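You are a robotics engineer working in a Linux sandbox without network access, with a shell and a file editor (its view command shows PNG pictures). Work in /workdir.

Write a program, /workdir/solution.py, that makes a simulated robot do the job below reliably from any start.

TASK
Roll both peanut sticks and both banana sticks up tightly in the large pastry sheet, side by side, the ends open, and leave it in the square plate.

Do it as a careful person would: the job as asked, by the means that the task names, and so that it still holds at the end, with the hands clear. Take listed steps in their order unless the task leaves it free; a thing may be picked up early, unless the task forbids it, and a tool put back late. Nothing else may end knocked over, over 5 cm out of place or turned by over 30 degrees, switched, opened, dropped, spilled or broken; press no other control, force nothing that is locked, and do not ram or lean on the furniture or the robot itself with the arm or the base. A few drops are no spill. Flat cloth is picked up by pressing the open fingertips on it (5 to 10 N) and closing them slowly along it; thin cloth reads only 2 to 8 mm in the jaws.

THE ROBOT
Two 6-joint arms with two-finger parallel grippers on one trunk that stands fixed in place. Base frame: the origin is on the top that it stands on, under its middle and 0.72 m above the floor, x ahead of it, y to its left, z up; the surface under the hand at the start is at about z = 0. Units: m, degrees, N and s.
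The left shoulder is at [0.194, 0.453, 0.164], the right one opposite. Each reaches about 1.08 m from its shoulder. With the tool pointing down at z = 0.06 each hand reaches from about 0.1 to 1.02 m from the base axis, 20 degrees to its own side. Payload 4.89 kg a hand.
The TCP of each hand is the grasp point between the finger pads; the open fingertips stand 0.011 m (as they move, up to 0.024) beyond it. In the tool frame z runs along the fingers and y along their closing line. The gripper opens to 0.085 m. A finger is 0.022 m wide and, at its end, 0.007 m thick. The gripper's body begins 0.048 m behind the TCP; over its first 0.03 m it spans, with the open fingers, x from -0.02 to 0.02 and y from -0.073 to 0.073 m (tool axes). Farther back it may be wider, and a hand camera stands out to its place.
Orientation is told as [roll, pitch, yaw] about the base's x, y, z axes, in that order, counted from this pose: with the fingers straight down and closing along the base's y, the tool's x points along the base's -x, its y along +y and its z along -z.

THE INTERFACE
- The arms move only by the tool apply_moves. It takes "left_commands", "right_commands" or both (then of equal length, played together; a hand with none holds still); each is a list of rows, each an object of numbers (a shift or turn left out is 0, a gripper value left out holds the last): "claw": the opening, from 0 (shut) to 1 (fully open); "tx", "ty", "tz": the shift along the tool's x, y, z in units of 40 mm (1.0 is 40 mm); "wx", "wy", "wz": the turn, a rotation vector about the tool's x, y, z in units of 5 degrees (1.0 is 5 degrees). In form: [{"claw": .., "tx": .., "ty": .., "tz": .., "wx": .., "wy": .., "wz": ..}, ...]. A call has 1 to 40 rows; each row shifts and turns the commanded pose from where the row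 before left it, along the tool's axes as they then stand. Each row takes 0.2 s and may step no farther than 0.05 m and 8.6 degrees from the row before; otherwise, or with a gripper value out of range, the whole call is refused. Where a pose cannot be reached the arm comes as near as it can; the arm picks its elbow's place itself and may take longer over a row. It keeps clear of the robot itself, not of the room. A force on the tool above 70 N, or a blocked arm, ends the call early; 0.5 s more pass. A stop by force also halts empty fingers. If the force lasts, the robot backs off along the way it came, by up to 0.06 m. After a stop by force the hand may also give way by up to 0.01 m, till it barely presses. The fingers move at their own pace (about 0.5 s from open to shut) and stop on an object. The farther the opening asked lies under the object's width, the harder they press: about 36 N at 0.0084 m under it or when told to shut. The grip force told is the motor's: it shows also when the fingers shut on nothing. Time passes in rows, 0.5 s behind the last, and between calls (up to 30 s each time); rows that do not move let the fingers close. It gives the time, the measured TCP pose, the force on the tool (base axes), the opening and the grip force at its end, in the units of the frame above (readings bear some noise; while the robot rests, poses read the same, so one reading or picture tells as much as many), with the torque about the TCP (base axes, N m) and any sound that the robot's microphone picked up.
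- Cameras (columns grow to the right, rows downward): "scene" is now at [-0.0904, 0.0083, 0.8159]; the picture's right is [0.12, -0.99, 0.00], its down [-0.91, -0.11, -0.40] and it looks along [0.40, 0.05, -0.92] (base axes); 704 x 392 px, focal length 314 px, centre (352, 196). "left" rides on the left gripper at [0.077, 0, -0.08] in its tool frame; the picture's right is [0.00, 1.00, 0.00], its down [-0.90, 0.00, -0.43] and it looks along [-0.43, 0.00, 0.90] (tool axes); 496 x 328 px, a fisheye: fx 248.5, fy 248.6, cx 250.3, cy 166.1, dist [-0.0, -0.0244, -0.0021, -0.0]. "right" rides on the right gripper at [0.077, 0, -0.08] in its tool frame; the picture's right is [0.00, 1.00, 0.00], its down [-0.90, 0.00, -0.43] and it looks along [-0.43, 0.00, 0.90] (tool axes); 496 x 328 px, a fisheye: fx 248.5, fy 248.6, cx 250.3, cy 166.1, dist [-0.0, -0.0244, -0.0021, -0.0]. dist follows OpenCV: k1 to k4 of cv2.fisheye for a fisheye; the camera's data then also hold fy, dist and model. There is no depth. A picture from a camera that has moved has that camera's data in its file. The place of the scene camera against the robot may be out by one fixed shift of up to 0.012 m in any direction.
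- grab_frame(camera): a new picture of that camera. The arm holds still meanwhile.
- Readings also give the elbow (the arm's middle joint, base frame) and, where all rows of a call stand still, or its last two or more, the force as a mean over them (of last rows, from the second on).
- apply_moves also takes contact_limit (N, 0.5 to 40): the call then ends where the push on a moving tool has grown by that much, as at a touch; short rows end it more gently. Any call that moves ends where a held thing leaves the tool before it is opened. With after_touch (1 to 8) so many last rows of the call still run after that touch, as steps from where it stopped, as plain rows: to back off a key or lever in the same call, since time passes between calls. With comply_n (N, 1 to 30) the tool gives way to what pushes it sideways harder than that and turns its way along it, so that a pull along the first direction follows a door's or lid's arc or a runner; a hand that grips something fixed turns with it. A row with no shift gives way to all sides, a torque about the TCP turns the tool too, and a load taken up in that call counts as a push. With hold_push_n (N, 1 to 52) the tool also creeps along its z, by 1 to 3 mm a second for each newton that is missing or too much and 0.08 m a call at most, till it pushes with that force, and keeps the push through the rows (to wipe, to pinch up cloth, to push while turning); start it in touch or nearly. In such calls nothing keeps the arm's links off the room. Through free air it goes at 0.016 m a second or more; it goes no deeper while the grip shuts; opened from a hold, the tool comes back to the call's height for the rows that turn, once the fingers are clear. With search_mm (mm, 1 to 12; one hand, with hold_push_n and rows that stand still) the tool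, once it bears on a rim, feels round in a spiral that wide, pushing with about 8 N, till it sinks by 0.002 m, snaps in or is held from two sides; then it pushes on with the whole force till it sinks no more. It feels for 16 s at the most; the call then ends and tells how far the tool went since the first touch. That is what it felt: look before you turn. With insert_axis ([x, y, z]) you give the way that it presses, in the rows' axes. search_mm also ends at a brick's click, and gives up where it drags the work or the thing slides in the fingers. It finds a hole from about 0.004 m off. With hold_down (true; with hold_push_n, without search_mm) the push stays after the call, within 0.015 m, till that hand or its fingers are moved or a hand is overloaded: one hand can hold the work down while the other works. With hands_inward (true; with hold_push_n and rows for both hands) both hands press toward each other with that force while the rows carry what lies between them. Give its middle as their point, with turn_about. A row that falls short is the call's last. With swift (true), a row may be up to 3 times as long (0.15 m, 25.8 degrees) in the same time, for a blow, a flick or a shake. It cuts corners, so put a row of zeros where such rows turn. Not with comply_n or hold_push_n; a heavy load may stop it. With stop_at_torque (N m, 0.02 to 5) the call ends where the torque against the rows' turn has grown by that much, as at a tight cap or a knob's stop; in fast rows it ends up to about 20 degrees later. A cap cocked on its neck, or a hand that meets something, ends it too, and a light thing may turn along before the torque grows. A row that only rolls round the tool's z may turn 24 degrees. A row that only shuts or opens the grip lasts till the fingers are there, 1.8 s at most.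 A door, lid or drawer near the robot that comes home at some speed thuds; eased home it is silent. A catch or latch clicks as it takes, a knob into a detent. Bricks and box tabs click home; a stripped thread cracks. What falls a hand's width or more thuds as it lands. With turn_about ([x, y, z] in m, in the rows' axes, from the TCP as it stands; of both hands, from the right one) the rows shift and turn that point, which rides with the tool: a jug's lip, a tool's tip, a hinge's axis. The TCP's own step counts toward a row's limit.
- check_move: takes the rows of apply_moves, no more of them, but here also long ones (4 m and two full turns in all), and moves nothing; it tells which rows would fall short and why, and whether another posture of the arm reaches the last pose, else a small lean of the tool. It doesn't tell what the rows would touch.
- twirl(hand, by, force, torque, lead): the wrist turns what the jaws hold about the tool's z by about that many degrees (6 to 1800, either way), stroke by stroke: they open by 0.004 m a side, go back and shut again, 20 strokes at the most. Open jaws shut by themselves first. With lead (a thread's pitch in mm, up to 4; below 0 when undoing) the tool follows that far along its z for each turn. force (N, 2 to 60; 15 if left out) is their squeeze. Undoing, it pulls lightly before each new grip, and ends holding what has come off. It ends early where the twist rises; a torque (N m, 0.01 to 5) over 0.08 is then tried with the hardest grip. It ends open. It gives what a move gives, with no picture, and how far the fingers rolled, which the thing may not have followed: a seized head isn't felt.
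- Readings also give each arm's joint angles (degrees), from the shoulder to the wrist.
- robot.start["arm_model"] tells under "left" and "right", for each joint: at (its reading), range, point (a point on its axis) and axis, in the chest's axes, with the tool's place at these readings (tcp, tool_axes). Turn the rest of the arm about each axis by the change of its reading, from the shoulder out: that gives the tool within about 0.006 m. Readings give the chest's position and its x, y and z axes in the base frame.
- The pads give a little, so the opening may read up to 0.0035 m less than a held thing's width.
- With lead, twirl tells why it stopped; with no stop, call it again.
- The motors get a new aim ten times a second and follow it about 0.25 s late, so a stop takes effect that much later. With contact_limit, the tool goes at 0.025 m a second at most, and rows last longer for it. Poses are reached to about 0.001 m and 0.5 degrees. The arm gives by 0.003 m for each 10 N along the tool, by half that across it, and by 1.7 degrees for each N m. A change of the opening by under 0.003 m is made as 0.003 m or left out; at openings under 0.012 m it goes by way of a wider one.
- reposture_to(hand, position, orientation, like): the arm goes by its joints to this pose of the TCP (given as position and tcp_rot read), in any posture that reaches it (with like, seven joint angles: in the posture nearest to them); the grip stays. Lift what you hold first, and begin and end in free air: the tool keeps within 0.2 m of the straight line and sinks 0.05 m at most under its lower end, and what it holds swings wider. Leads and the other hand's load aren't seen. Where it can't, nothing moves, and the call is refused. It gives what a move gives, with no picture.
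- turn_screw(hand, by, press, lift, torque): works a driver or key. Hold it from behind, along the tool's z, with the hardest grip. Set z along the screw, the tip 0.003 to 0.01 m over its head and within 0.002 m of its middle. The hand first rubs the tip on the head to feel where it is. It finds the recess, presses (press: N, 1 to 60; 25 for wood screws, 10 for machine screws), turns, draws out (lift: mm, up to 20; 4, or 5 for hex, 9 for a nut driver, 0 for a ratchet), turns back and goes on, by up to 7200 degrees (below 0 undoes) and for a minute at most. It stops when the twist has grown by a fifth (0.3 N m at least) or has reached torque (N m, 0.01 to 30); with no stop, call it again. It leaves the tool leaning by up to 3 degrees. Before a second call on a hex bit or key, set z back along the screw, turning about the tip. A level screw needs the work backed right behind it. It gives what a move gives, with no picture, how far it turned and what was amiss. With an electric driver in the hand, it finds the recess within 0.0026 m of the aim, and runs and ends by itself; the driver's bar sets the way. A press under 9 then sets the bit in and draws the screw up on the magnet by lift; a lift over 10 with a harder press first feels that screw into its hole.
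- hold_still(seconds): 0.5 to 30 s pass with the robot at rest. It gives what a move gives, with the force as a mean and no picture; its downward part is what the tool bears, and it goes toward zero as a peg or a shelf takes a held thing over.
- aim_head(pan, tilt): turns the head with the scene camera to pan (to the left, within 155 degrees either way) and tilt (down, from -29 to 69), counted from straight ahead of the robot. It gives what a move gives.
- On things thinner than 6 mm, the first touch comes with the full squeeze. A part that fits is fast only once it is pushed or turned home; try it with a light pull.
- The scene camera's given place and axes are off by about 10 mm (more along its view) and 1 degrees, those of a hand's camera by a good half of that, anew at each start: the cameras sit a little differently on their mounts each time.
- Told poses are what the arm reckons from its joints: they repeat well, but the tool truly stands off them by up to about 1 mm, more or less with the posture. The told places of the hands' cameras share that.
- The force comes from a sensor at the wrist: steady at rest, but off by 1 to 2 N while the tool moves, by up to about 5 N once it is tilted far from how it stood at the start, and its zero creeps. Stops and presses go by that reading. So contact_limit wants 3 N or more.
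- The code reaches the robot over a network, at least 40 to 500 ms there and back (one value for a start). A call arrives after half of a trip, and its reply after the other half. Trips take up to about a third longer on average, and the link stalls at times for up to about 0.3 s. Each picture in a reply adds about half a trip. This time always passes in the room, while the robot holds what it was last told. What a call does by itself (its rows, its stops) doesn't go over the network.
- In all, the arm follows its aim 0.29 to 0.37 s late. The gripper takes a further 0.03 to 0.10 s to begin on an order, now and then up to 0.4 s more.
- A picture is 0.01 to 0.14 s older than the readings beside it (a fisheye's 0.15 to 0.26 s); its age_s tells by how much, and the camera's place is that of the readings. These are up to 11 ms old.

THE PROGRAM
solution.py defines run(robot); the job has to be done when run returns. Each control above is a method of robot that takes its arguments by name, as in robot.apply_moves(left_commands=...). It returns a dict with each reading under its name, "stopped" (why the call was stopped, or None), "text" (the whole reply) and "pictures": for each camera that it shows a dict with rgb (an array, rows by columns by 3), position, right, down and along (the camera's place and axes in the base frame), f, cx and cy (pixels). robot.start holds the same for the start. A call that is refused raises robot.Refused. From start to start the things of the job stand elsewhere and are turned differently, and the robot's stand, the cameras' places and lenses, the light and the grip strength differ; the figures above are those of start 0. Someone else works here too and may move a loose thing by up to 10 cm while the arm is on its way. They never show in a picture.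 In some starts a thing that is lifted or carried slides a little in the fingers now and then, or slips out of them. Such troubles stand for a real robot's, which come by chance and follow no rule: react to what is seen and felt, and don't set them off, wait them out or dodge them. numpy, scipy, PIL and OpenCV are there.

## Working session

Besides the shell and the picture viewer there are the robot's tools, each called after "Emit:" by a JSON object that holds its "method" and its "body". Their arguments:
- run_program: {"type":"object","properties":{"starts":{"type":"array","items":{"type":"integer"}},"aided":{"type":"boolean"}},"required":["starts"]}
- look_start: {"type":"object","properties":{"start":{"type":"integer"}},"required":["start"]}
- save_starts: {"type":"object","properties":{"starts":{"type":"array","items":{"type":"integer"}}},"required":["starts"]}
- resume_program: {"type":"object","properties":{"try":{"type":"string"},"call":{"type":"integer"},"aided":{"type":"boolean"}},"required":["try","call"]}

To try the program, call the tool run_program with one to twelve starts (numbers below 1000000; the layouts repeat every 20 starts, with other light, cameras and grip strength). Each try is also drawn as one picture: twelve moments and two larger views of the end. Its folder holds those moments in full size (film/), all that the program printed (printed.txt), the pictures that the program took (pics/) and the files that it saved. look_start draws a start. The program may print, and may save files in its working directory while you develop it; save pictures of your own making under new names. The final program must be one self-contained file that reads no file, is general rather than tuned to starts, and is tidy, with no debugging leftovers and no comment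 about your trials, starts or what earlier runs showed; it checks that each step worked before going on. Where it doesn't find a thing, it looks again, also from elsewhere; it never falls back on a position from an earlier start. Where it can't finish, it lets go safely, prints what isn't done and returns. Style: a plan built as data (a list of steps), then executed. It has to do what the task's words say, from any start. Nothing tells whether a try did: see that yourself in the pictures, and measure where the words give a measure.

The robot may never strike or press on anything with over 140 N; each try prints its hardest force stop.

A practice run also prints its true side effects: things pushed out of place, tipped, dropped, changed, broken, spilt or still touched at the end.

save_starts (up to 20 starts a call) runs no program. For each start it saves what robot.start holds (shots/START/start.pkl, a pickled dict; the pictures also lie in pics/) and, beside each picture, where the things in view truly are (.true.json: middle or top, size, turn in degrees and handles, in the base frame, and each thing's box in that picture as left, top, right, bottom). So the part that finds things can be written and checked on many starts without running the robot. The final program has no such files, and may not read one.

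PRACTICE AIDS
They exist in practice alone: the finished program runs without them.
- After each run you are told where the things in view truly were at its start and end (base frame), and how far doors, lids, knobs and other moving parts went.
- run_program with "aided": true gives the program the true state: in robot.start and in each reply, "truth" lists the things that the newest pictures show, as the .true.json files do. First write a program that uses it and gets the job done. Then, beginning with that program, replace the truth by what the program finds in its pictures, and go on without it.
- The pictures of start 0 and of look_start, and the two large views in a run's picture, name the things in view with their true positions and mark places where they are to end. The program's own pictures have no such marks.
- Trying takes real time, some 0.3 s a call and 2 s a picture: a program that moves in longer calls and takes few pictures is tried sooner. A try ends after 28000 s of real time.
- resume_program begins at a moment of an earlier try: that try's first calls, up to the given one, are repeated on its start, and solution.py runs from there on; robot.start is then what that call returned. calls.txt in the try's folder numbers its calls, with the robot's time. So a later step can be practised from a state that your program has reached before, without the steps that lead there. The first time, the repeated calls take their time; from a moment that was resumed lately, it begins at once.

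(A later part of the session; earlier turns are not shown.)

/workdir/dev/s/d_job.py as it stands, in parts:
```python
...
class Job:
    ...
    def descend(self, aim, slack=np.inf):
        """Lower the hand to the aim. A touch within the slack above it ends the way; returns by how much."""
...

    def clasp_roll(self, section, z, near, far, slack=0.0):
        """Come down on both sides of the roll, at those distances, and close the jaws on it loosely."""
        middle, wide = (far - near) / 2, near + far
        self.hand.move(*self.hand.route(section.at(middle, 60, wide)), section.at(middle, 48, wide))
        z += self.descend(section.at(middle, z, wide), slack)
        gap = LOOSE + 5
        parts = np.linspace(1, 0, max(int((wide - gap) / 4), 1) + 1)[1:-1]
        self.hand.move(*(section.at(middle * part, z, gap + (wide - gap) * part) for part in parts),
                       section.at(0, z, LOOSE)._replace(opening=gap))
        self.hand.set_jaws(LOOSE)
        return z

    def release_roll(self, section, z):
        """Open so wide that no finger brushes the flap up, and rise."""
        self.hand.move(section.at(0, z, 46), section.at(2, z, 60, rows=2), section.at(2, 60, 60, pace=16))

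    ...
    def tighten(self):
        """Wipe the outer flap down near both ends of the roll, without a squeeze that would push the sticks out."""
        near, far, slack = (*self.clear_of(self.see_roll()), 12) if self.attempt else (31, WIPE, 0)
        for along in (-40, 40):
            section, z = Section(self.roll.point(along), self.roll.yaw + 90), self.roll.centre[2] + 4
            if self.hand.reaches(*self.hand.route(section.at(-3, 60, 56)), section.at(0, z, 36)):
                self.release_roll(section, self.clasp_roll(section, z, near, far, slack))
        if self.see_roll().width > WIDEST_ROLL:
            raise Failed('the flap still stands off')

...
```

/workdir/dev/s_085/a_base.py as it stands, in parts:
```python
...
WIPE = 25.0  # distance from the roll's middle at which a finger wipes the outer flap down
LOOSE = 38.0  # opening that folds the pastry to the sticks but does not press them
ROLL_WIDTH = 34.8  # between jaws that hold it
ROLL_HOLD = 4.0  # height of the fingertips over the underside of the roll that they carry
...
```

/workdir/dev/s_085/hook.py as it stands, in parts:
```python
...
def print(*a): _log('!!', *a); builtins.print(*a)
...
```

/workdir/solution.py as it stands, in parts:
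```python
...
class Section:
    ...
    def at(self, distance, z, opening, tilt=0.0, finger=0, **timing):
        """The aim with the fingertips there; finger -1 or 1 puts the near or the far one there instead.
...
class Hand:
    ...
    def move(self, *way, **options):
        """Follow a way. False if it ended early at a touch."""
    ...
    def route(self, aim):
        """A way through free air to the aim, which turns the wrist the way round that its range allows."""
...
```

View /tmp/e.png

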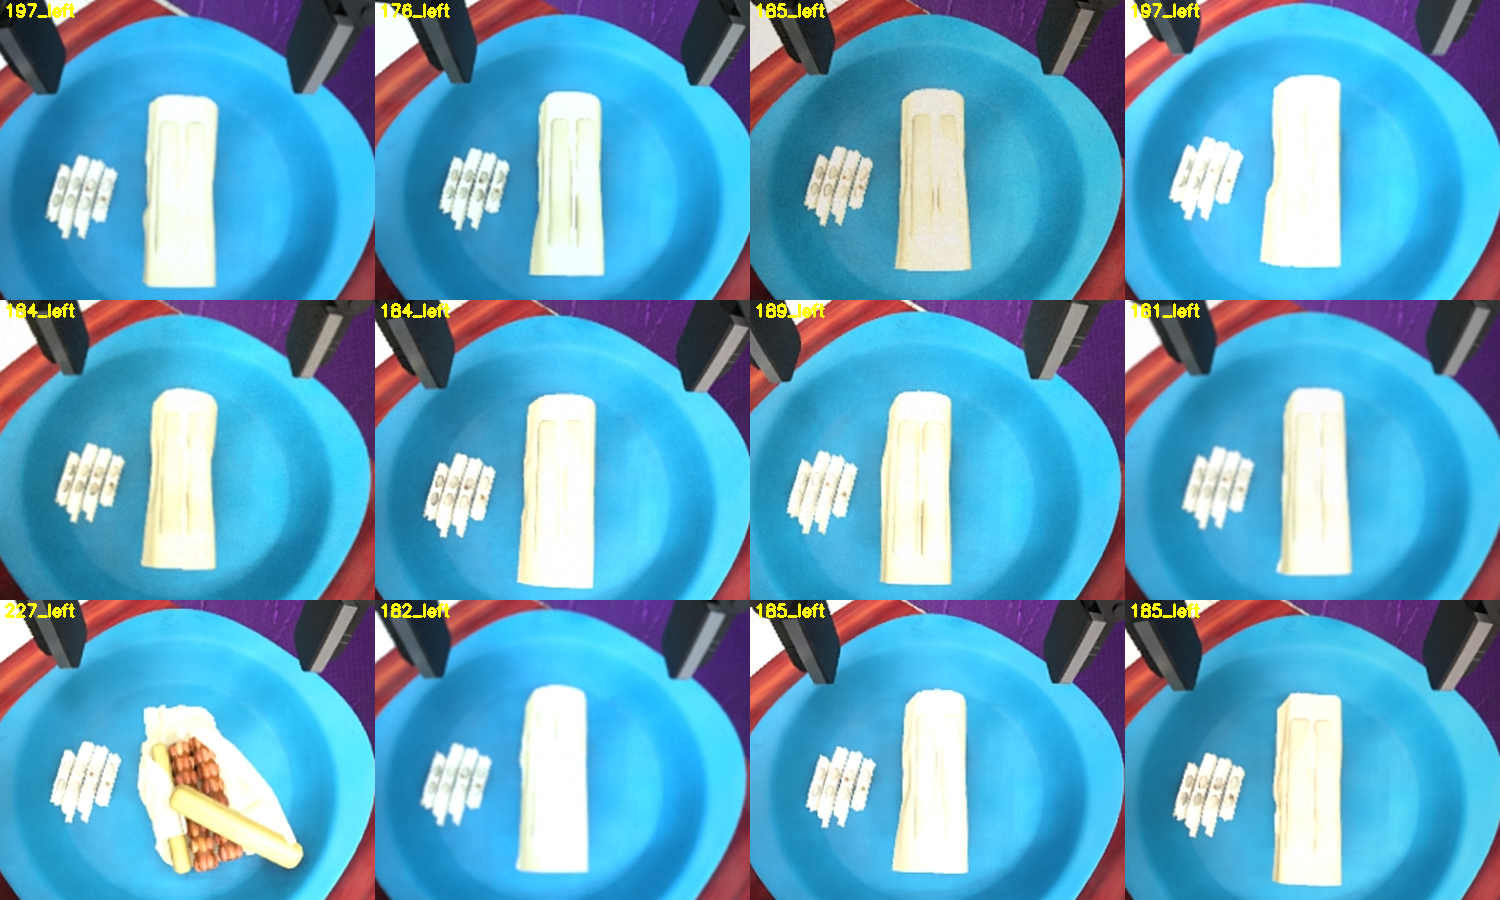

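```bash
cd /workdir; cp dev/s_085/d_job.py dev/s/d_job.py; python3 - <<'E'
import re
p='dev/s/d_job.py'; s=open(p).read()
old=s[s.index("    def clasp_roll("):s.index("    def release_roll(")]
new='''    def clasp_roll(self, section, z, near, far, slack=0.0, opening=LOOSE):
        """Come down on both sides of the roll, at those distances, and close the jaws on it loosely."""
        middle, wide = (far - near) / 2, near + far
        self.hand.move(*self.hand.route(section.at(middle, 60, wide)), section.at(middle, 48, wide))
        z += self.descend(section.at(middle, z, wide), slack)
        parts = np.linspace(1, 0, int((wide - opening) / 4) + 1)[1:]
        self.hand.move(*(section.at(middle * part, z, opening + (wide - opening) * part) for part in parts),
                       section.at(0, z, opening))
        return z

'''
print(old)
s=s.replace(old,new)
a="self.release_roll(section, self.clasp_roll(section, z, near, far, slack))"
assert s.count(a)==1
s=s.replace(a,"self.release_roll(section, self.clasp_roll(section, z, near, far, slack, LOOSE_AT_ENDS))")
open(p,'w').write(s)
p='dev/s/a_base.py'; s=open(p).read()
a="LOOSE = 38.0  # opening that folds the pastry to the sticks but does not press them\n"
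assert a in s
s=s.replace(a,a+"LOOSE_AT_ENDS = 40.0  # the same near the ends, where even a light press shifts the sticks\n")
open(p,'w').write(s)
E
dev/b.sh final; diff solution.py dev/solution_085.py; python3 -c "import solution; print('ok')"; awk 'length>120' solution.py | wc -l; cp solution.py dev/solution_091.py
```

```text
    def clasp_roll(self, section, z, near, far, slack=0.0):
        """Come down on both sides of the roll, at those distances, and close the jaws on it loosely."""
        middle, wide = (far - near) / 2, near + far
        self.hand.move(*self.hand.route(section.at(middle, 60, wide)), section.at(middle, 48, wide))
        z += self.descend(section.at(middle, z, wide), slack)
        parts = np.linspace(1, 0, int((wide - LOOSE) / 4) + 1)[1:]
        self.hand.move(*(section.at(middle * part, z, LOOSE + (wide - LOOSE) * part) for part in parts),
                       section.at(0, z, LOOSE))
        return z


1251 ../../solution.py
37d36
< LOOSE_AT_ENDS = 40.0  # the same near the ends, where even a light press shifts the sticks
927c926
<     def clasp_roll(self, section, z, near, far, slack=0.0, opening=LOOSE):
---
>     def clasp_roll(self, section, z, near, far, slack=0.0):
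932,934c931,933
<         parts = np.linspace(1, 0, int((wide - opening) / 4) + 1)[1:]
<         self.hand.move(*(section.at(middle * part, z, opening + (wide - opening) * part) for part in parts),
<                        section.at(0, z, opening))
---
>         parts = np.linspace(1, 0, int((wide - LOOSE) / 4) + 1)[1:]
>         self.hand.move(*(section.at(middle * part, z, LOOSE + (wide - LOOSE) * part) for part in parts),
>                        section.at(0, z, LOOSE))
1136c1135
<                 self.release_roll(section, self.clasp_roll(section, z, near, far, slack, LOOSE_AT_ENDS))
---
>                 self.release_roll(section, self.clasp_roll(section, z, near, far, slack))
ok
0
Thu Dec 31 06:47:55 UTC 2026
```

Emit:
{"method": "run_program", "body": {"starts": [1200,1203,1205,1206,1207,1210,1211,1212,1213,1214,1216,1218], "aided": false}}

```text
start 1200: the program ran to its end; ended at 263 s after 167 calls; force stops 0; side effects: none; picture: runs/091_start1200/film.png
truly, at the start (base frame, m): plate top [0.43, -0.151, 0.004], turned 90.0 degrees; large pastry sheet middle [0.181, 0.062, 0.008], its own corners [[0.075, 0.112, 0.008], [0.091, -0.012, 0.008], [0.287, 0.012, 0.008], [0.272, 0.136, 0.008]], 100% lying open; peanut stick middle [0.193, 0.344, 0.012], turned 0.0 degrees; peanut stick middle [0.193, 0.303, 0.012], turned 0.0 degrees; banana stick middle [0.193, 0.262, 0.012], turned 0.0 degrees; banana stick middle [0.193, 0.221, 0.012], turned 0.0 degrees; wide bowl middle [0.412, 0.073, 0.041], turned 90.0 degrees; pastry wrapper middle [0.433, 0.06, 0.011], its own corners [[0.46, 0.041, 0.022], [0.446, 0.085, 0.009], [0.405, 0.077, 0.008], [0.416, 0.039, 0.01]], 100% lying open; pastry wrapper middle [0.425, 0.049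, 0.008], its own corners [[0.449, 0.033, 0.019], [0.451, 0.071, 0.006], [0.395, 0.065, 0.005], [0.404, 0.028, 0.01]], 100% lying open; pastry wrapper middle [0.43, 0.066, 0.009], its own corners [[0.464, 0.048, 0.023], [0.443, 0.091, 0.008], [0.398, 0.084, 0.006], [0.412, 0.042, 0.008]], 100% lying open; pastry wrapper middle [0.416, 0.053, 0.009], its own corners [[0.444, 0.036, 0.015], [0.437, 0.075, 0.008], [0.389, 0.069, 0.005], [0.393, 0.031, 0.01]], 100% lying open; pastry wrapper middle [0.419, 0.066, 0.01], its own corners [[0.455, 0.062, 0.014], [0.427, 0.097, 0.006], [0.385, 0.071, 0.006], [0.407, 0.034, 0.01]], 100% lying open; pastry wrapper middle [0.434, 0.073, 0.008], its own corners [[0.467, 0.057, 0.022], [0.449, 0.096, 0.011], [0.402, 0.088, 0.006], [0.414, 0.049, 0.008]], 100% lying open; pastry wrapper middle [0.448, 0.088, 0.01], its own corners [[0.467, 0.068, 0.02], [0.458, 0.111, 0.027], [0.431, 0.107, 0.004], [0.431, 0.062, 0.004]], 93% lying open; pastry wrapper middle [0.412, 0.064, 0.01], its own corners [[0.441, 0.054, 0.012], [0.425, 0.09, 0.008], [0.386, 0.077, 0.006], [0.403, 0.034, 0.01]], 100% lying open; pastry wrapper middle [0.414, 0.044, 0.006], its own corners [[0.435, 0.035, 0.007], [0.416, 0.072, 0.004], [0.392, 0.052, 0.004], [0.411, 0.019, 0.019]], 100% lying open
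truly, at the end (base frame, m): plate top [0.43, -0.151, 0.004], turned 90.0 degrees; large pastry sheet middle [0.423, -0.154, 0.025], its own corners [[0.448, -0.214, 0.027], [0.367, -0.123, 0.026], [0.402, -0.091, 0.028], [0.481, -0.185, 0.033]], 25% lying open; square plate middle [0.43, -0.151, 0.018], turned 90.0 degrees; peanut roll middle [0.464, -0.115, 0.009], turned 123.0 degrees; peanut roll middle [0.471, -0.104, 0.009], turned 123.0 degrees; peanut roll middle [0.48, -0.097, 0.009], turned 123.0 degrees; peanut roll middle [0.488, -0.091, 0.011], turned 126.0 degrees; pastry wrapper middle [0.416, 0.053, 0.009], its own corners [[0.444, 0.036, 0.015], [0.437, 0.075, 0.008], [0.389, 0.069, 0.005], [0.393, 0.031, 0.01]], 100% lying open; pastry wrapper middle [0.433, 0.06, 0.011], its own corners [[0.46, 0.041, 0.022], [0.446, 0.085, 0.009], [0.405, 0.077, 0.008], [0.416, 0.039, 0.01]], 100% lying open; wide bowl middle [0.412, 0.073, 0.041], turned 90.0 degrees; pastry wrapper middle [0.412, 0.064, 0.01], its own corners [[0.441, 0.054, 0.012], [0.425, 0.09, 0.008], [0.386, 0.077, 0.006], [0.403, 0.034, 0.01]], 100% lying open; pastry wrapper middle [0.43, 0.066, 0.009], its own corners [[0.464, 0.048, 0.023], [0.443, 0.091, 0.008], [0.398, 0.084, 0.006], [0.412, 0.042, 0.008]], 100% lying open; pastry wrapper middle [0.419, 0.066, 0.01], its own corners [[0.455, 0.062, 0.014], [0.427, 0.097, 0.006], [0.385, 0.071, 0.006], [0.407, 0.034, 0.01]], 100% lying open; pastry wrapper middle [0.412, 0.068, 0.009], its own corners [[0.437, 0.051, 0.011], [0.434, 0.094, 0.006], [0.389, 0.082, 0.006], [0.387, 0.043, 0.006]], 100% lying open; pastry wrapper middle [0.434, 0.073, 0.008], its own corners [[0.467, 0.057, 0.022], [0.449, 0.096, 0.011], [0.402, 0.088, 0.006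], [0.414, 0.049, 0.008]], 100% lying open; pastry wrapper middle [0.431, 0.077, 0.007], its own corners [[0.466, 0.066, 0.02], [0.445, 0.106, 0.012], [0.395, 0.085, 0.005], [0.413, 0.05, 0.008]], 100% lying open
The roll lies in the plate.

start 1203: the program ran to its end; ended at 237 s after 148 calls; force stops 0; side effects: none; picture: runs/091_start1203/film.png
truly, at the start (base frame, m): plate top [0.48, -0.201, 0.004], turned 90.0 degrees; large pastry sheet middle [0.25, 0.001, 0.008], its own corners [[0.15, 0.062, 0.008], [0.152, -0.063, 0.008], [0.35, -0.06, 0.008], [0.348, 0.065, 0.008]], 100% lying open; peanut stick middle [0.235, 0.275, 0.012], turned 3.0 degrees; peanut stick middle [0.237, 0.234, 0.012], turned 3.0 degrees; banana stick middle [0.24, 0.193, 0.012], turned 3.0 degrees; banana stick middle [0.242, 0.152, 0.012], turned 3.0 degrees; wide bowl middle [0.462, 0.023, 0.041], turned 90.0 degrees; pastry wrapper middle [0.483, 0.01, 0.011], its own corners [[0.51, -0.009, 0.022], [0.496, 0.035, 0.009], [0.455, 0.027, 0.008], [0.466, -0.011, 0.01]], 100% lying open; pastry wrapper middle [0.498, 0.038, 0.01], its own corners [[0.517, 0.018, 0.02], [0.508, 0.061, 0.027], [0.481, 0.057, 0.004], [0.481, 0.012, 0.004]], 93% lying open; peanut roll middle [0.619, 0.031, 0.009], turned 106.0 degrees; pastry wrapper middle [0.48, 0.016, 0.009], its own corners [[0.514, -0.002, 0.023], [0.493, 0.041, 0.008], [0.448, 0.034, 0.006], [0.462, -0.008, 0.008]], 100% lying open; pastry wrapper middle [0.475, -0.001, 0.008], its own corners [[0.499, -0.017, 0.019], [0.501, 0.021, 0.006], [0.445, 0.015, 0.005], [0.454, -0.022, 0.01]], 100% lying open; pastry wrapper middle [0.484, 0.023, 0.008], its own corners [[0.517, 0.007, 0.022], [0.499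, 0.046, 0.011], [0.452, 0.038, 0.006], [0.464, -0.001, 0.008]], 100% lying open; pastry wrapper middle [0.469, 0.016, 0.01], its own corners [[0.505, 0.012, 0.014], [0.477, 0.047, 0.006], [0.435, 0.021, 0.006], [0.457, -0.016, 0.01]], 100% lying open; pastry wrapper middle [0.466, 0.003, 0.009], its own corners [[0.494, -0.014, 0.015], [0.487, 0.025, 0.008], [0.439, 0.019, 0.005], [0.443, -0.019, 0.01]], 100% lying open; pastry wrapper middle [0.481, 0.027, 0.007], its own corners [[0.516, 0.016, 0.02], [0.495, 0.056, 0.012], [0.445, 0.035, 0.005], [0.463, 0.0, 0.008]], 100% lying open
truly, at the end (base frame, m): plate top [0.48, -0.201, 0.004], turned 90.0 degrees; large pastry sheet middle [0.474, -0.203, 0.025], its own corners [[0.501, -0.262, 0.034], [0.418, -0.173, 0.033], [0.449, -0.142, 0.024], [0.533, -0.232, 0.025]], 26% lying open; square plate middle [0.48, -0.201, 0.018], turned 90.0 degrees; peanut roll middle [0.514, -0.165, 0.009], turned 123.0 degrees; peanut roll middle [0.521, -0.154, 0.009], turned 123.0 degrees; peanut roll middle [0.53, -0.147, 0.009], turned 123.0 degrees; peanut roll middle [0.538, -0.141, 0.011], turned 126.0 degrees; pastry wrapper middle [0.475, -0.001, 0.008], its own corners [[0.499, -0.017, 0.019], [0.501, 0.021, 0.006], [0.445, 0.015, 0.005], [0.454, -0.022, 0.01]], 100% lying open; pastry wrapper middle [0.466, 0.003, 0.009], its own corners [[0.494, -0.014, 0.015], [0.487, 0.025, 0.008], [0.439, 0.019, 0.005], [0.443, -0.019, 0.01]], 100% lying open; pastry wrapper middle [0.483, 0.01, 0.011], its own corners [[0.51, -0.009, 0.022], [0.496, 0.035, 0.009], [0.455, 0.027, 0.008], [0.466, -0.011, 0.01]], 100% lying open; wide bowl middle [0.462, 0.023, 0.041], turned 90.0 degrees; pastry wrapper middle [0.458, 0.011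, 0.006], its own corners [[0.461, -0.017, 0.009], [0.485, 0.015, 0.006], [0.456, 0.039, 0.004], [0.43, 0.007, 0.004]], 100% lying open; pastry wrapper middle [0.462, 0.014, 0.01], its own corners [[0.491, 0.004, 0.012], [0.475, 0.04, 0.008], [0.436, 0.027, 0.006], [0.453, -0.016, 0.01]], 100% lying open; pastry wrapper middle [0.48, 0.016, 0.009], its own corners [[0.514, -0.002, 0.023], [0.493, 0.041, 0.008], [0.448, 0.034, 0.006], [0.462, -0.008, 0.008]], 100% lying open; pastry wrapper middle [0.469, 0.016, 0.01], its own corners [[0.505, 0.012, 0.014], [0.477, 0.047, 0.006], [0.435, 0.021, 0.006], [0.457, -0.016, 0.01]], 100% lying open; pastry wrapper middle [0.462, 0.018, 0.009], its own corners [[0.487, 0.001, 0.011], [0.484, 0.044, 0.006], [0.439, 0.032, 0.006], [0.437, -0.007, 0.006]], 100% lying open
The roll lies in the plate.

start 1205: the program ran to its end; ended at 244 s after 167 calls; force stops 0; side effects: none; picture: runs/091_start1205/film.png
truly, at the start (base frame, m): plate top [0.48, -0.151, 0.004], turned 90.0 degrees; large pastry sheet middle [0.249, 0.034, 0.008], its own corners [[0.148, 0.094, 0.008], [0.152, -0.031, 0.008], [0.35, -0.025, 0.008], [0.346, 0.1, 0.008]], 100% lying open; peanut stick middle [0.243, 0.344, 0.012], turned 0.0 degrees; peanut stick middle [0.243, 0.303, 0.012], turned 0.0 degrees; banana stick middle [0.243, 0.262, 0.012], turned 0.0 degrees; banana stick middle [0.243, 0.221, 0.012], turned 0.0 degrees; wide bowl middle [0.462, 0.073, 0.041], turned 90.0 degrees; pastry wrapper middle [0.462, 0.064, 0.01], its own corners [[0.491, 0.054, 0.012], [0.475, 0.09, 0.008], [0.436, 0.077, 0.006], [0.453, 0.034, 0.01]], 100% lying open; pastry wrapper middle [0.469, 0.066, 0.01], its own corners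 [[0.505, 0.062, 0.014], [0.477, 0.097, 0.006], [0.435, 0.071, 0.006], [0.457, 0.034, 0.01]], 100% lying open; pastry wrapper middle [0.483, 0.06, 0.011], its own corners [[0.51, 0.041, 0.022], [0.496, 0.085, 0.009], [0.455, 0.077, 0.008], [0.466, 0.039, 0.01]], 100% lying open; pastry wrapper middle [0.498, 0.088, 0.01], its own corners [[0.517, 0.068, 0.02], [0.508, 0.111, 0.027], [0.481, 0.107, 0.004], [0.481, 0.062, 0.004]], 93% lying open; pastry wrapper middle [0.462, 0.068, 0.009], its own corners [[0.487, 0.051, 0.011], [0.484, 0.094, 0.006], [0.439, 0.082, 0.006], [0.437, 0.043, 0.006]], 100% lying open; pastry wrapper middle [0.48, 0.066, 0.009], its own corners [[0.514, 0.048, 0.023], [0.493, 0.091, 0.008], [0.448, 0.084, 0.006], [0.462, 0.042, 0.008]], 100% lying open; pastry wrapper middle [0.484, 0.073, 0.008], its own corners [[0.517, 0.057, 0.022], [0.499, 0.096, 0.011], [0.452, 0.088, 0.006], [0.464, 0.049, 0.008]], 100% lying open; pastry wrapper middle [0.466, 0.053, 0.009], its own corners [[0.494, 0.036, 0.015], [0.487, 0.075, 0.008], [0.439, 0.069, 0.005], [0.443, 0.031, 0.01]], 100% lying open; pastry wrapper middle [0.481, 0.077, 0.007], its own corners [[0.516, 0.066, 0.02], [0.495, 0.106, 0.012], [0.445, 0.085, 0.005], [0.463, 0.05, 0.008]], 100% lying open
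truly, at the end (base frame, m): plate top [0.479, -0.151, 0.004], turned 90.0 degrees; large pastry sheet middle [0.475, -0.147, 0.023], its own corners [[0.507, -0.203, 0.038], [0.423, -0.115, 0.037], [0.451, -0.087, 0.019], [0.533, -0.179, 0.022]], 26% lying open; square plate middle [0.48, -0.151, 0.018], turned 90.0 degrees; peanut roll middle [0.514, -0.115, 0.009], turned 123.0 degrees; peanut roll middle [0.521, -0.104, 0.009], turned 123.0 degrees; peanut roll middle [0.53, -0.097, 0.009], turned 123.0 degrees; peanut roll middle [0.538, -0.091, 0.011], turned 126.0 degrees; pastry wrapper middle [0.483, 0.06, 0.011], its own corners [[0.51, 0.041, 0.022], [0.496, 0.085, 0.009], [0.455, 0.077, 0.008], [0.466, 0.039, 0.01]], 100% lying open; wide bowl middle [0.462, 0.073, 0.041], turned 90.0 degrees; pastry wrapper middle [0.458, 0.061, 0.006], its own corners [[0.461, 0.033, 0.009], [0.485, 0.065, 0.006], [0.456, 0.089, 0.004], [0.43, 0.057, 0.004]], 100% lying open; pastry wrapper middle [0.462, 0.064, 0.01], its own corners [[0.491, 0.054, 0.012], [0.475, 0.09, 0.008], [0.436, 0.077, 0.006], [0.453, 0.034, 0.01]], 100% lying open; pastry wrapper middle [0.48, 0.066, 0.009], its own corners [[0.514, 0.048, 0.023], [0.493, 0.091, 0.008], [0.448, 0.084, 0.006], [0.462, 0.042, 0.008]], 100% lying open; pastry wrapper middle [0.469, 0.066, 0.01], its own corners [[0.505, 0.062, 0.014], [0.477, 0.097, 0.006], [0.435, 0.071, 0.006], [0.457, 0.034, 0.01]], 100% lying open; pastry wrapper middle [0.462, 0.068, 0.009], its own corners [[0.487, 0.051, 0.011], [0.484, 0.094, 0.006], [0.439, 0.082, 0.006], [0.437, 0.043, 0.006]], 100% lying open; pastry wrapper middle [0.484, 0.073, 0.008], its own corners [[0.517, 0.057, 0.022], [0.499, 0.096, 0.011], [0.452, 0.088, 0.006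], [0.464, 0.049, 0.008]], 100% lying open; pastry wrapper middle [0.481, 0.077, 0.007], its own corners [[0.516, 0.066, 0.02], [0.495, 0.106, 0.012], [0.445, 0.085, 0.005], [0.463, 0.05, 0.008]], 100% lying open
The roll lies in the plate.

start 1206: the program ran to its end; ended at 221 s after 147 calls; force stops 0; side effects: none; picture: runs/091_start1206/film.png
truly, at the start (base frame, m): plate top [0.48, -0.201, 0.004], turned 90.0 degrees; large pastry sheet middle [0.244, 0.005, 0.008], its own corners [[0.154, 0.081, 0.008], [0.137, -0.043, 0.008], [0.333, -0.071, 0.008], [0.35, 0.053, 0.008]], 100% lying open; peanut stick middle [0.243, 0.294, 0.012], turned 0.0 degrees; peanut stick middle [0.243, 0.253, 0.012], turned 0.0 degrees; banana stick middle [0.243, 0.212, 0.012], turned 0.0 degrees; banana stick middle [0.243, 0.171, 0.012], turned 0.0 degrees; wide bowl middle [0.462, 0.023, 0.041], turned 90.0 degrees; pastry wrapper middle [0.462, 0.014, 0.01], its own corners [[0.491, 0.004, 0.012], [0.475, 0.04, 0.008], [0.436, 0.027, 0.006], [0.453, -0.016, 0.01]], 100% lying open; pastry wrapper middle [0.469, 0.016, 0.01], its own corners [[0.505, 0.012, 0.014], [0.477, 0.047, 0.006], [0.435, 0.021, 0.006], [0.457, -0.016, 0.01]], 100% lying open; pastry wrapper middle [0.483, 0.01, 0.011], its own corners [[0.51, -0.009, 0.022], [0.496, 0.035, 0.009], [0.455, 0.027, 0.008], [0.466, -0.011, 0.01]], 100% lying open; pastry wrapper middle [0.498, 0.038, 0.01], its own corners [[0.517, 0.018, 0.02], [0.508, 0.061, 0.027], [0.481, 0.057, 0.004], [0.481, 0.012, 0.004]], 93% lying open; pastry wrapper middle [0.48, 0.016, 0.009], its own corners [[0.514, -0.002, 0.023], [0.493, 0.041, 0.008], [0.448, 0.034, 0.006], [0.462, -0.008, 0.008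]], 100% lying open; pastry wrapper middle [0.462, 0.018, 0.009], its own corners [[0.487, 0.001, 0.011], [0.484, 0.044, 0.006], [0.439, 0.032, 0.006], [0.437, -0.007, 0.006]], 100% lying open; pastry wrapper middle [0.484, 0.023, 0.008], its own corners [[0.517, 0.007, 0.022], [0.499, 0.046, 0.011], [0.452, 0.038, 0.006], [0.464, -0.001, 0.008]], 100% lying open; pastry wrapper middle [0.481, 0.027, 0.007], its own corners [[0.516, 0.016, 0.02], [0.495, 0.056, 0.012], [0.445, 0.035, 0.005], [0.463, 0.0, 0.008]], 100% lying open; pastry wrapper middle [0.466, 0.003, 0.009], its own corners [[0.494, -0.014, 0.015], [0.487, 0.025, 0.008], [0.439, 0.019, 0.005], [0.443, -0.019, 0.01]], 100% lying open
truly, at the end (base frame, m): plate top [0.479, -0.201, 0.004], turned 90.0 degrees; large pastry sheet middle [0.476, -0.198, 0.023], its own corners [[0.504, -0.252, 0.036], [0.424, -0.164, 0.036], [0.451, -0.138, 0.019], [0.536, -0.229, 0.024]], 26% lying open; square plate middle [0.479, -0.201, 0.018], turned 90.0 degrees; peanut roll middle [0.514, -0.165, 0.009], turned 123.0 degrees; peanut roll middle [0.521, -0.154, 0.009], turned 123.0 degrees; peanut roll middle [0.53, -0.147, 0.009], turned 123.0 degrees; peanut roll middle [0.538, -0.141, 0.011], turned 126.0 degrees; pastry wrapper middle [0.466, 0.003, 0.009], its own corners [[0.494, -0.014, 0.015], [0.487, 0.025, 0.008], [0.439, 0.019, 0.005], [0.443, -0.019, 0.01]], 100% lying open; pastry wrapper middle [0.483, 0.01, 0.011], its own corners [[0.51, -0.009, 0.022], [0.496, 0.035, 0.009], [0.455, 0.027, 0.008], [0.466, -0.011, 0.01]], 100% lying open; wide bowl middle [0.462, 0.023, 0.041], turned 90.0 degrees; pastry wrapper middle [0.458, 0.011, 0.006], its own corners [[0.461, -0.017, 0.009], [0.485,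 0.015, 0.006], [0.456, 0.039, 0.004], [0.43, 0.007, 0.004]], 100% lying open; pastry wrapper middle [0.462, 0.014, 0.01], its own corners [[0.491, 0.004, 0.012], [0.475, 0.04, 0.008], [0.436, 0.027, 0.006], [0.453, -0.016, 0.01]], 100% lying open; pastry wrapper middle [0.48, 0.016, 0.009], its own corners [[0.514, -0.002, 0.023], [0.493, 0.041, 0.008], [0.448, 0.034, 0.006], [0.462, -0.008, 0.008]], 100% lying open; pastry wrapper middle [0.469, 0.016, 0.01], its own corners [[0.505, 0.012, 0.014], [0.477, 0.047, 0.006], [0.435, 0.021, 0.006], [0.457, -0.016, 0.01]], 100% lying open; pastry wrapper middle [0.462, 0.018, 0.009], its own corners [[0.487, 0.001, 0.011], [0.484, 0.044, 0.006], [0.439, 0.032, 0.006], [0.437, -0.007, 0.006]], 100% lying open; pastry wrapper middle [0.484, 0.023, 0.008], its own corners [[0.517, 0.007, 0.022], [0.499, 0.046, 0.011], [0.452, 0.038, 0.006], [0.464, -0.001, 0.008]], 100% lying open
The roll lies in the plate.

start 1207: the program ran to its end; ended at 223 s after 160 calls; force stops 0; side effects: none; picture: runs/091_start1207/film.png
truly, at the start (base frame, m): plate top [0.43, -0.151, 0.004], turned 90.0 degrees; large pastry sheet middle [0.184, 0.05, 0.008], its own corners [[0.091, 0.122, 0.008], [0.079, -0.003, 0.008], [0.276, -0.022, 0.008], [0.288, 0.102, 0.008]], 100% lying open; peanut stick middle [0.183, 0.342, 0.012], turned 1.0 degrees; peanut stick middle [0.184, 0.301, 0.012], turned 1.0 degrees; banana stick middle [0.185, 0.26, 0.012], turned 1.0 degrees; banana stick middle [0.186, 0.219, 0.012], turned 1.0 degrees; peanut roll middle [0.569, 0.081, 0.009], turned 106.0 degrees; wide bowl middle [0.412, 0.073, 0.041], turned 90.0 degrees; container lid middle [0.586, 0.087, 0.003], turned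 88.0 degrees; peanut roll middle [0.488, -0.091, 0.011], turned 126.0 degrees; peanut roll middle [0.48, -0.097, 0.009], turned 123.0 degrees; pastry wrapper middle [0.433, 0.06, 0.011], its own corners [[0.46, 0.041, 0.022], [0.446, 0.085, 0.009], [0.405, 0.077, 0.008], [0.416, 0.039, 0.01]], 100% lying open; pastry wrapper middle [0.448, 0.088, 0.01], its own corners [[0.467, 0.068, 0.02], [0.458, 0.111, 0.027], [0.431, 0.107, 0.004], [0.431, 0.062, 0.004]], 93% lying open; pastry wrapper middle [0.43, 0.066, 0.009], its own corners [[0.464, 0.048, 0.023], [0.443, 0.091, 0.008], [0.398, 0.084, 0.006], [0.412, 0.042, 0.008]], 100% lying open; peanut roll middle [0.471, -0.104, 0.009], turned 123.0 degrees; pastry wrapper middle [0.434, 0.073, 0.008], its own corners [[0.467, 0.057, 0.022], [0.449, 0.096, 0.011], [0.402, 0.088, 0.006], [0.414, 0.049, 0.008]], 100% lying open
truly, at the end (base frame, m): plate top [0.429, -0.151, 0.004], turned 90.0 degrees; large pastry sheet middle [0.422, -0.152, 0.026], its own corners [[0.447, -0.211, 0.027], [0.365, -0.123, 0.029], [0.399, -0.089, 0.023], [0.483, -0.181, 0.027]], 26% lying open; square plate middle [0.43, -0.151, 0.018], turned 90.0 degrees; peanut roll middle [0.464, -0.115, 0.009], turned 123.0 degrees; peanut roll middle [0.471, -0.104, 0.009], turned 123.0 degrees; peanut roll middle [0.48, -0.097, 0.009], turned 123.0 degrees; peanut roll middle [0.488, -0.091, 0.011], turned 126.0 degrees; pastry wrapper middle [0.416, 0.053, 0.009], its own corners [[0.444, 0.036, 0.015], [0.437, 0.075, 0.008], [0.389, 0.069, 0.005], [0.393, 0.031, 0.01]], 100% lying open; pastry wrapper middle [0.433, 0.06, 0.011], its own corners [[0.46, 0.041, 0.022], [0.446, 0.085, 0.009], [0.405, 0.077, 0.008], [0.416, 0.039, 0.01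]], 100% lying open; wide bowl middle [0.412, 0.073, 0.041], turned 90.0 degrees; pastry wrapper middle [0.408, 0.061, 0.006], its own corners [[0.411, 0.033, 0.009], [0.435, 0.065, 0.006], [0.406, 0.089, 0.004], [0.38, 0.057, 0.004]], 100% lying open; pastry wrapper middle [0.412, 0.064, 0.01], its own corners [[0.441, 0.054, 0.012], [0.425, 0.09, 0.008], [0.386, 0.077, 0.006], [0.403, 0.034, 0.01]], 100% lying open; pastry wrapper middle [0.43, 0.066, 0.009], its own corners [[0.464, 0.048, 0.023], [0.443, 0.091, 0.008], [0.398, 0.084, 0.006], [0.412, 0.042, 0.008]], 100% lying open; pastry wrapper middle [0.419, 0.066, 0.01], its own corners [[0.455, 0.062, 0.014], [0.427, 0.097, 0.006], [0.385, 0.071, 0.006], [0.407, 0.034, 0.01]], 100% lying open; pastry wrapper middle [0.412, 0.068, 0.009], its own corners [[0.437, 0.051, 0.011], [0.434, 0.094, 0.006], [0.389, 0.082, 0.006], [0.387, 0.043, 0.006]], 100% lying open; pastry wrapper middle [0.434, 0.073, 0.008], its own corners [[0.467, 0.057, 0.022], [0.449, 0.096, 0.011], [0.402, 0.088, 0.006], [0.414, 0.049, 0.008]], 100% lying open
The roll lies in the plate.

start 1210: the program ran to its end; ended at 222 s after 152 calls; force stops 0; side effects: none; picture: runs/091_start1210/film.png
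truly, at the start (base frame, m): plate top [0.48, -0.151, 0.004], turned 90.0 degrees; large pastry sheet middle [0.25, 0.043, 0.008], its own corners [[0.167, 0.125, 0.008], [0.14, 0.003, 0.008], [0.334, -0.039, 0.008], [0.36, 0.083, 0.008]], 100% lying open; peanut stick middle [0.24, 0.333, 0.012], turned 4.0 degrees; peanut stick middle [0.242, 0.292, 0.012], turned 4.0 degrees; banana stick middle [0.245, 0.251, 0.012], turned 4.0 degrees; banana stick middle [0.248, 0.21, 0.012], turned 4.0 degrees; wide bowl middle [0.462, 0.073, 0.041], turned 90.0 degrees; pastry wrapper middle [0.483, 0.06, 0.011], its own corners [[0.51, 0.041, 0.022], [0.496, 0.085, 0.009], [0.455, 0.077, 0.008], [0.466, 0.039, 0.01]], 100% lying open; pastry wrapper middle [0.466, 0.053, 0.009], its own corners [[0.494, 0.036, 0.015], [0.487, 0.075, 0.008], [0.439, 0.069, 0.005], [0.443, 0.031, 0.01]], 100% lying open; pastry wrapper middle [0.462, 0.064, 0.01], its own corners [[0.491, 0.054, 0.012], [0.475, 0.09, 0.008], [0.436, 0.077, 0.006], [0.453, 0.034, 0.01]], 100% lying open; pastry wrapper middle [0.469, 0.066, 0.01], its own corners [[0.505, 0.062, 0.014], [0.477, 0.097, 0.006], [0.435, 0.071, 0.006], [0.457, 0.034, 0.01]], 100% lying open; pastry wrapper middle [0.475, 0.049, 0.008], its own corners [[0.499, 0.033, 0.019], [0.501, 0.071, 0.006], [0.445, 0.065, 0.005], [0.454, 0.028, 0.01]], 100% lying open; pastry wrapper middle [0.48, 0.066, 0.009], its own corners [[0.514, 0.048, 0.023], [0.493, 0.091, 0.008], [0.448, 0.084, 0.006], [0.462, 0.042, 0.008]], 100% lying open; pastry wrapper middle [0.464, 0.044, 0.006], its own corners [[0.485, 0.035, 0.007], [0.466, 0.072, 0.004], [0.442, 0.052, 0.004], [0.461, 0.019, 0.019]], 100% lying open; pastry wrapper middle [0.462, 0.068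, 0.009], its own corners [[0.487, 0.051, 0.011], [0.484, 0.094, 0.006], [0.439, 0.082, 0.006], [0.437, 0.043, 0.006]], 100% lying open; pastry wrapper middle [0.484, 0.073, 0.008], its own corners [[0.517, 0.057, 0.022], [0.499, 0.096, 0.011], [0.452, 0.088, 0.006], [0.464, 0.049, 0.008]], 100% lying open
truly, at the end (base frame, m): plate top [0.479, -0.151, 0.004], turned 90.0 degrees; large pastry sheet middle [0.473, -0.152, 0.027], its own corners [[0.512, -0.196, 0.044], [0.435, -0.11, 0.043], [0.449, -0.091, 0.024], [0.532, -0.182, 0.027]], 25% lying open; square plate middle [0.48, -0.151, 0.018], turned 90.0 degrees; peanut roll middle [0.514, -0.115, 0.009], turned 123.0 degrees; peanut roll middle [0.521, -0.104, 0.009], turned 123.0 degrees; peanut roll middle [0.53, -0.097, 0.009], turned 123.0 degrees; peanut roll middle [0.538, -0.091, 0.011], turned 126.0 degrees; pastry wrapper middle [0.466, 0.053, 0.009], its own corners [[0.494, 0.036, 0.015], [0.487, 0.075, 0.008], [0.439, 0.069, 0.005], [0.443, 0.031, 0.01]], 100% lying open; pastry wrapper middle [0.483, 0.06, 0.011], its own corners [[0.51, 0.041, 0.022], [0.496, 0.085, 0.009], [0.455, 0.077, 0.008], [0.466, 0.039, 0.01]], 100% lying open; wide bowl middle [0.462, 0.073, 0.041], turned 90.0 degrees; pastry wrapper middle [0.458, 0.061, 0.006], its own corners [[0.461, 0.033, 0.009], [0.485, 0.065, 0.006], [0.456, 0.089, 0.004], [0.43, 0.057, 0.004]], 100% lying open; pastry wrapper middle [0.462, 0.064, 0.01], its own corners [[0.491, 0.054, 0.012], [0.475, 0.09, 0.008], [0.436, 0.077, 0.006], [0.453, 0.034, 0.01]], 100% lying open; pastry wrapper middle [0.48, 0.066, 0.009], its own corners [[0.514, 0.048, 0.023], [0.493, 0.091, 0.008], [0.448, 0.084, 0.006], [0.462, 0.042, 0.008]], 100% lying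 open; pastry wrapper middle [0.469, 0.066, 0.01], its own corners [[0.505, 0.062, 0.014], [0.477, 0.097, 0.006], [0.435, 0.071, 0.006], [0.457, 0.034, 0.01]], 100% lying open; pastry wrapper middle [0.462, 0.068, 0.009], its own corners [[0.487, 0.051, 0.011], [0.484, 0.094, 0.006], [0.439, 0.082, 0.006], [0.437, 0.043, 0.006]], 100% lying open; pastry wrapper middle [0.484, 0.073, 0.008], its own corners [[0.517, 0.057, 0.022], [0.499, 0.096, 0.011], [0.452, 0.088, 0.006], [0.464, 0.049, 0.008]], 100% lying open
The roll lies in the plate.

start 1211: the program ran to its end; ended at 221 s after 155 calls; force stops 0; side effects: none; picture: runs/091_start1211/film.png
truly, at the start (base frame, m): plate top [0.48, -0.151, 0.004], turned 90.0 degrees; large pastry sheet middle [0.243, 0.052, 0.008], its own corners [[0.146, 0.118, 0.008], [0.142, -0.007, 0.008], [0.34, -0.014, 0.008], [0.344, 0.111, 0.008]], 100% lying open; peanut stick middle [0.243, 0.344, 0.012], turned 0.0 degrees; peanut stick middle [0.243, 0.303, 0.012], turned 0.0 degrees; banana stick middle [0.243, 0.262, 0.012], turned 0.0 degrees; banana stick middle [0.243, 0.221, 0.012], turned 0.0 degrees; wide bowl middle [0.462, 0.073, 0.041], turned 90.0 degrees; pastry wrapper middle [0.462, 0.064, 0.01], its own corners [[0.491, 0.054, 0.012], [0.475, 0.09, 0.008], [0.436, 0.077, 0.006], [0.453, 0.034, 0.01]], 100% lying open; pastry wrapper middle [0.466, 0.053, 0.009], its own corners [[0.494, 0.036, 0.015], [0.487, 0.075, 0.008], [0.439, 0.069, 0.005], [0.443, 0.031, 0.01]], 100% lying open; pastry wrapper middle [0.469, 0.066, 0.01], its own corners [[0.505, 0.062, 0.014], [0.477, 0.097, 0.006], [0.435, 0.071, 0.006], [0.457, 0.034, 0.01]], 100% lying open; pastry wrapper middle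 [0.483, 0.06, 0.011], its own corners [[0.51, 0.041, 0.022], [0.496, 0.085, 0.009], [0.455, 0.077, 0.008], [0.466, 0.039, 0.01]], 100% lying open; pastry wrapper middle [0.475, 0.049, 0.008], its own corners [[0.499, 0.033, 0.019], [0.501, 0.071, 0.006], [0.445, 0.065, 0.005], [0.454, 0.028, 0.01]], 100% lying open; pastry wrapper middle [0.48, 0.066, 0.009], its own corners [[0.514, 0.048, 0.023], [0.493, 0.091, 0.008], [0.448, 0.084, 0.006], [0.462, 0.042, 0.008]], 100% lying open; pastry wrapper middle [0.484, 0.073, 0.008], its own corners [[0.517, 0.057, 0.022], [0.499, 0.096, 0.011], [0.452, 0.088, 0.006], [0.464, 0.049, 0.008]], 100% lying open; pastry wrapper middle [0.481, 0.077, 0.007], its own corners [[0.516, 0.066, 0.02], [0.495, 0.106, 0.012], [0.445, 0.085, 0.005], [0.463, 0.05, 0.008]], 100% lying open; pastry wrapper middle [0.498, 0.088, 0.01], its own corners [[0.517, 0.068, 0.02], [0.508, 0.111, 0.027], [0.481, 0.107, 0.004], [0.481, 0.062, 0.004]], 93% lying open
truly, at the end (base frame, m): plate top [0.48, -0.151, 0.004], turned 90.0 degrees; large pastry sheet middle [0.474, -0.151, 0.026], its own corners [[0.509, -0.206, 0.041], [0.436, -0.112, 0.044], [0.449, -0.089, 0.024], [0.533, -0.179, 0.022]], 25% lying open; square plate middle [0.48, -0.151, 0.018], turned 90.0 degrees; peanut roll middle [0.514, -0.115, 0.009], turned 123.0 degrees; peanut roll middle [0.521, -0.104, 0.009], turned 123.0 degrees; peanut roll middle [0.53, -0.097, 0.009], turned 123.0 degrees; peanut roll middle [0.538, -0.091, 0.011], turned 126.0 degrees; pastry wrapper middle [0.483, 0.06, 0.011], its own corners [[0.51, 0.041, 0.022], [0.496, 0.085, 0.009], [0.455, 0.077, 0.008], [0.466, 0.039, 0.01]], 100% lying open; wide bowl middle [0.462, 0.073, 0.041],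 turned 90.0 degrees; pastry wrapper middle [0.462, 0.064, 0.01], its own corners [[0.491, 0.054, 0.012], [0.475, 0.09, 0.008], [0.436, 0.077, 0.006], [0.453, 0.034, 0.01]], 100% lying open; pastry wrapper middle [0.48, 0.066, 0.009], its own corners [[0.514, 0.048, 0.023], [0.493, 0.091, 0.008], [0.448, 0.084, 0.006], [0.462, 0.042, 0.008]], 100% lying open; pastry wrapper middle [0.469, 0.066, 0.01], its own corners [[0.505, 0.062, 0.014], [0.477, 0.097, 0.006], [0.435, 0.071, 0.006], [0.457, 0.034, 0.01]], 100% lying open; pastry wrapper middle [0.462, 0.068, 0.009], its own corners [[0.487, 0.051, 0.011], [0.484, 0.094, 0.006], [0.439, 0.082, 0.006], [0.437, 0.043, 0.006]], 100% lying open; pastry wrapper middle [0.484, 0.073, 0.008], its own corners [[0.517, 0.057, 0.022], [0.499, 0.096, 0.011], [0.452, 0.088, 0.006], [0.464, 0.049, 0.008]], 100% lying open; pastry wrapper middle [0.481, 0.077, 0.007], its own corners [[0.516, 0.066, 0.02], [0.495, 0.106, 0.012], [0.445, 0.085, 0.005], [0.463, 0.05, 0.008]], 100% lying open; pastry wrapper middle [0.498, 0.088, 0.01], its own corners [[0.517, 0.068, 0.02], [0.508, 0.111, 0.027], [0.481, 0.107, 0.004], [0.481, 0.062, 0.004]], 93% lying open
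The roll lies in the plate.

start 1212: the program ran to its end; ended at 242 s after 153 calls; force stops 0; side effects: none; picture: runs/091_start1212/film.png
truly, at the start (base frame, m): plate top [0.485, -0.203, 0.004], turned 90.0 degrees; large pastry sheet middle [0.269, 0.002, 0.008], its own corners [[0.171, 0.066, 0.008], [0.169, -0.059, 0.008], [0.367, -0.062, 0.008], [0.369, 0.063, 0.008]], 100% lying open; peanut stick middle [0.243, 0.294, 0.012], turned 0.0 degrees; peanut stick middle [0.243, 0.253, 0.012], turned 0.0 degrees; banana stick middle [0.243, 0.212, 0.012], turned 0.0 degrees; banana stick middle [0.243, 0.171, 0.012], turned 0.0 degrees; wide bowl middle [0.462, 0.023, 0.041], turned 90.0 degrees; pastry wrapper middle [0.483, 0.01, 0.011], its own corners [[0.51, -0.009, 0.022], [0.496, 0.035, 0.009], [0.455, 0.027, 0.008], [0.466, -0.011, 0.01]], 100% lying open; pastry wrapper middle [0.462, 0.014, 0.01], its own corners [[0.491, 0.004, 0.012], [0.475, 0.04, 0.008], [0.436, 0.027, 0.006], [0.453, -0.016, 0.01]], 100% lying open; pastry wrapper middle [0.469, 0.016, 0.01], its own corners [[0.505, 0.012, 0.014], [0.477, 0.047, 0.006], [0.435, 0.021, 0.006], [0.457, -0.016, 0.01]], 100% lying open; pastry wrapper middle [0.48, 0.016, 0.009], its own corners [[0.514, -0.002, 0.023], [0.493, 0.041, 0.008], [0.448, 0.034, 0.006], [0.462, -0.008, 0.008]], 100% lying open; pastry wrapper middle [0.462, 0.018, 0.009], its own corners [[0.487, 0.001, 0.011], [0.484, 0.044, 0.006], [0.439, 0.032, 0.006], [0.437, -0.007, 0.006]], 100% lying open; pastry wrapper middle [0.498, 0.038, 0.01], its own corners [[0.517, 0.018, 0.02], [0.508, 0.061, 0.027], [0.481, 0.057, 0.004], [0.481, 0.012, 0.004]], 93% lying open; pastry wrapper middle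 [0.466, 0.003, 0.009], its own corners [[0.494, -0.014, 0.015], [0.487, 0.025, 0.008], [0.439, 0.019, 0.005], [0.443, -0.019, 0.01]], 100% lying open; pastry wrapper middle [0.484, 0.023, 0.008], its own corners [[0.517, 0.007, 0.022], [0.499, 0.046, 0.011], [0.452, 0.038, 0.006], [0.464, -0.001, 0.008]], 100% lying open; pastry wrapper middle [0.481, 0.027, 0.007], its own corners [[0.516, 0.016, 0.02], [0.495, 0.056, 0.012], [0.445, 0.035, 0.005], [0.463, 0.0, 0.008]], 100% lying open
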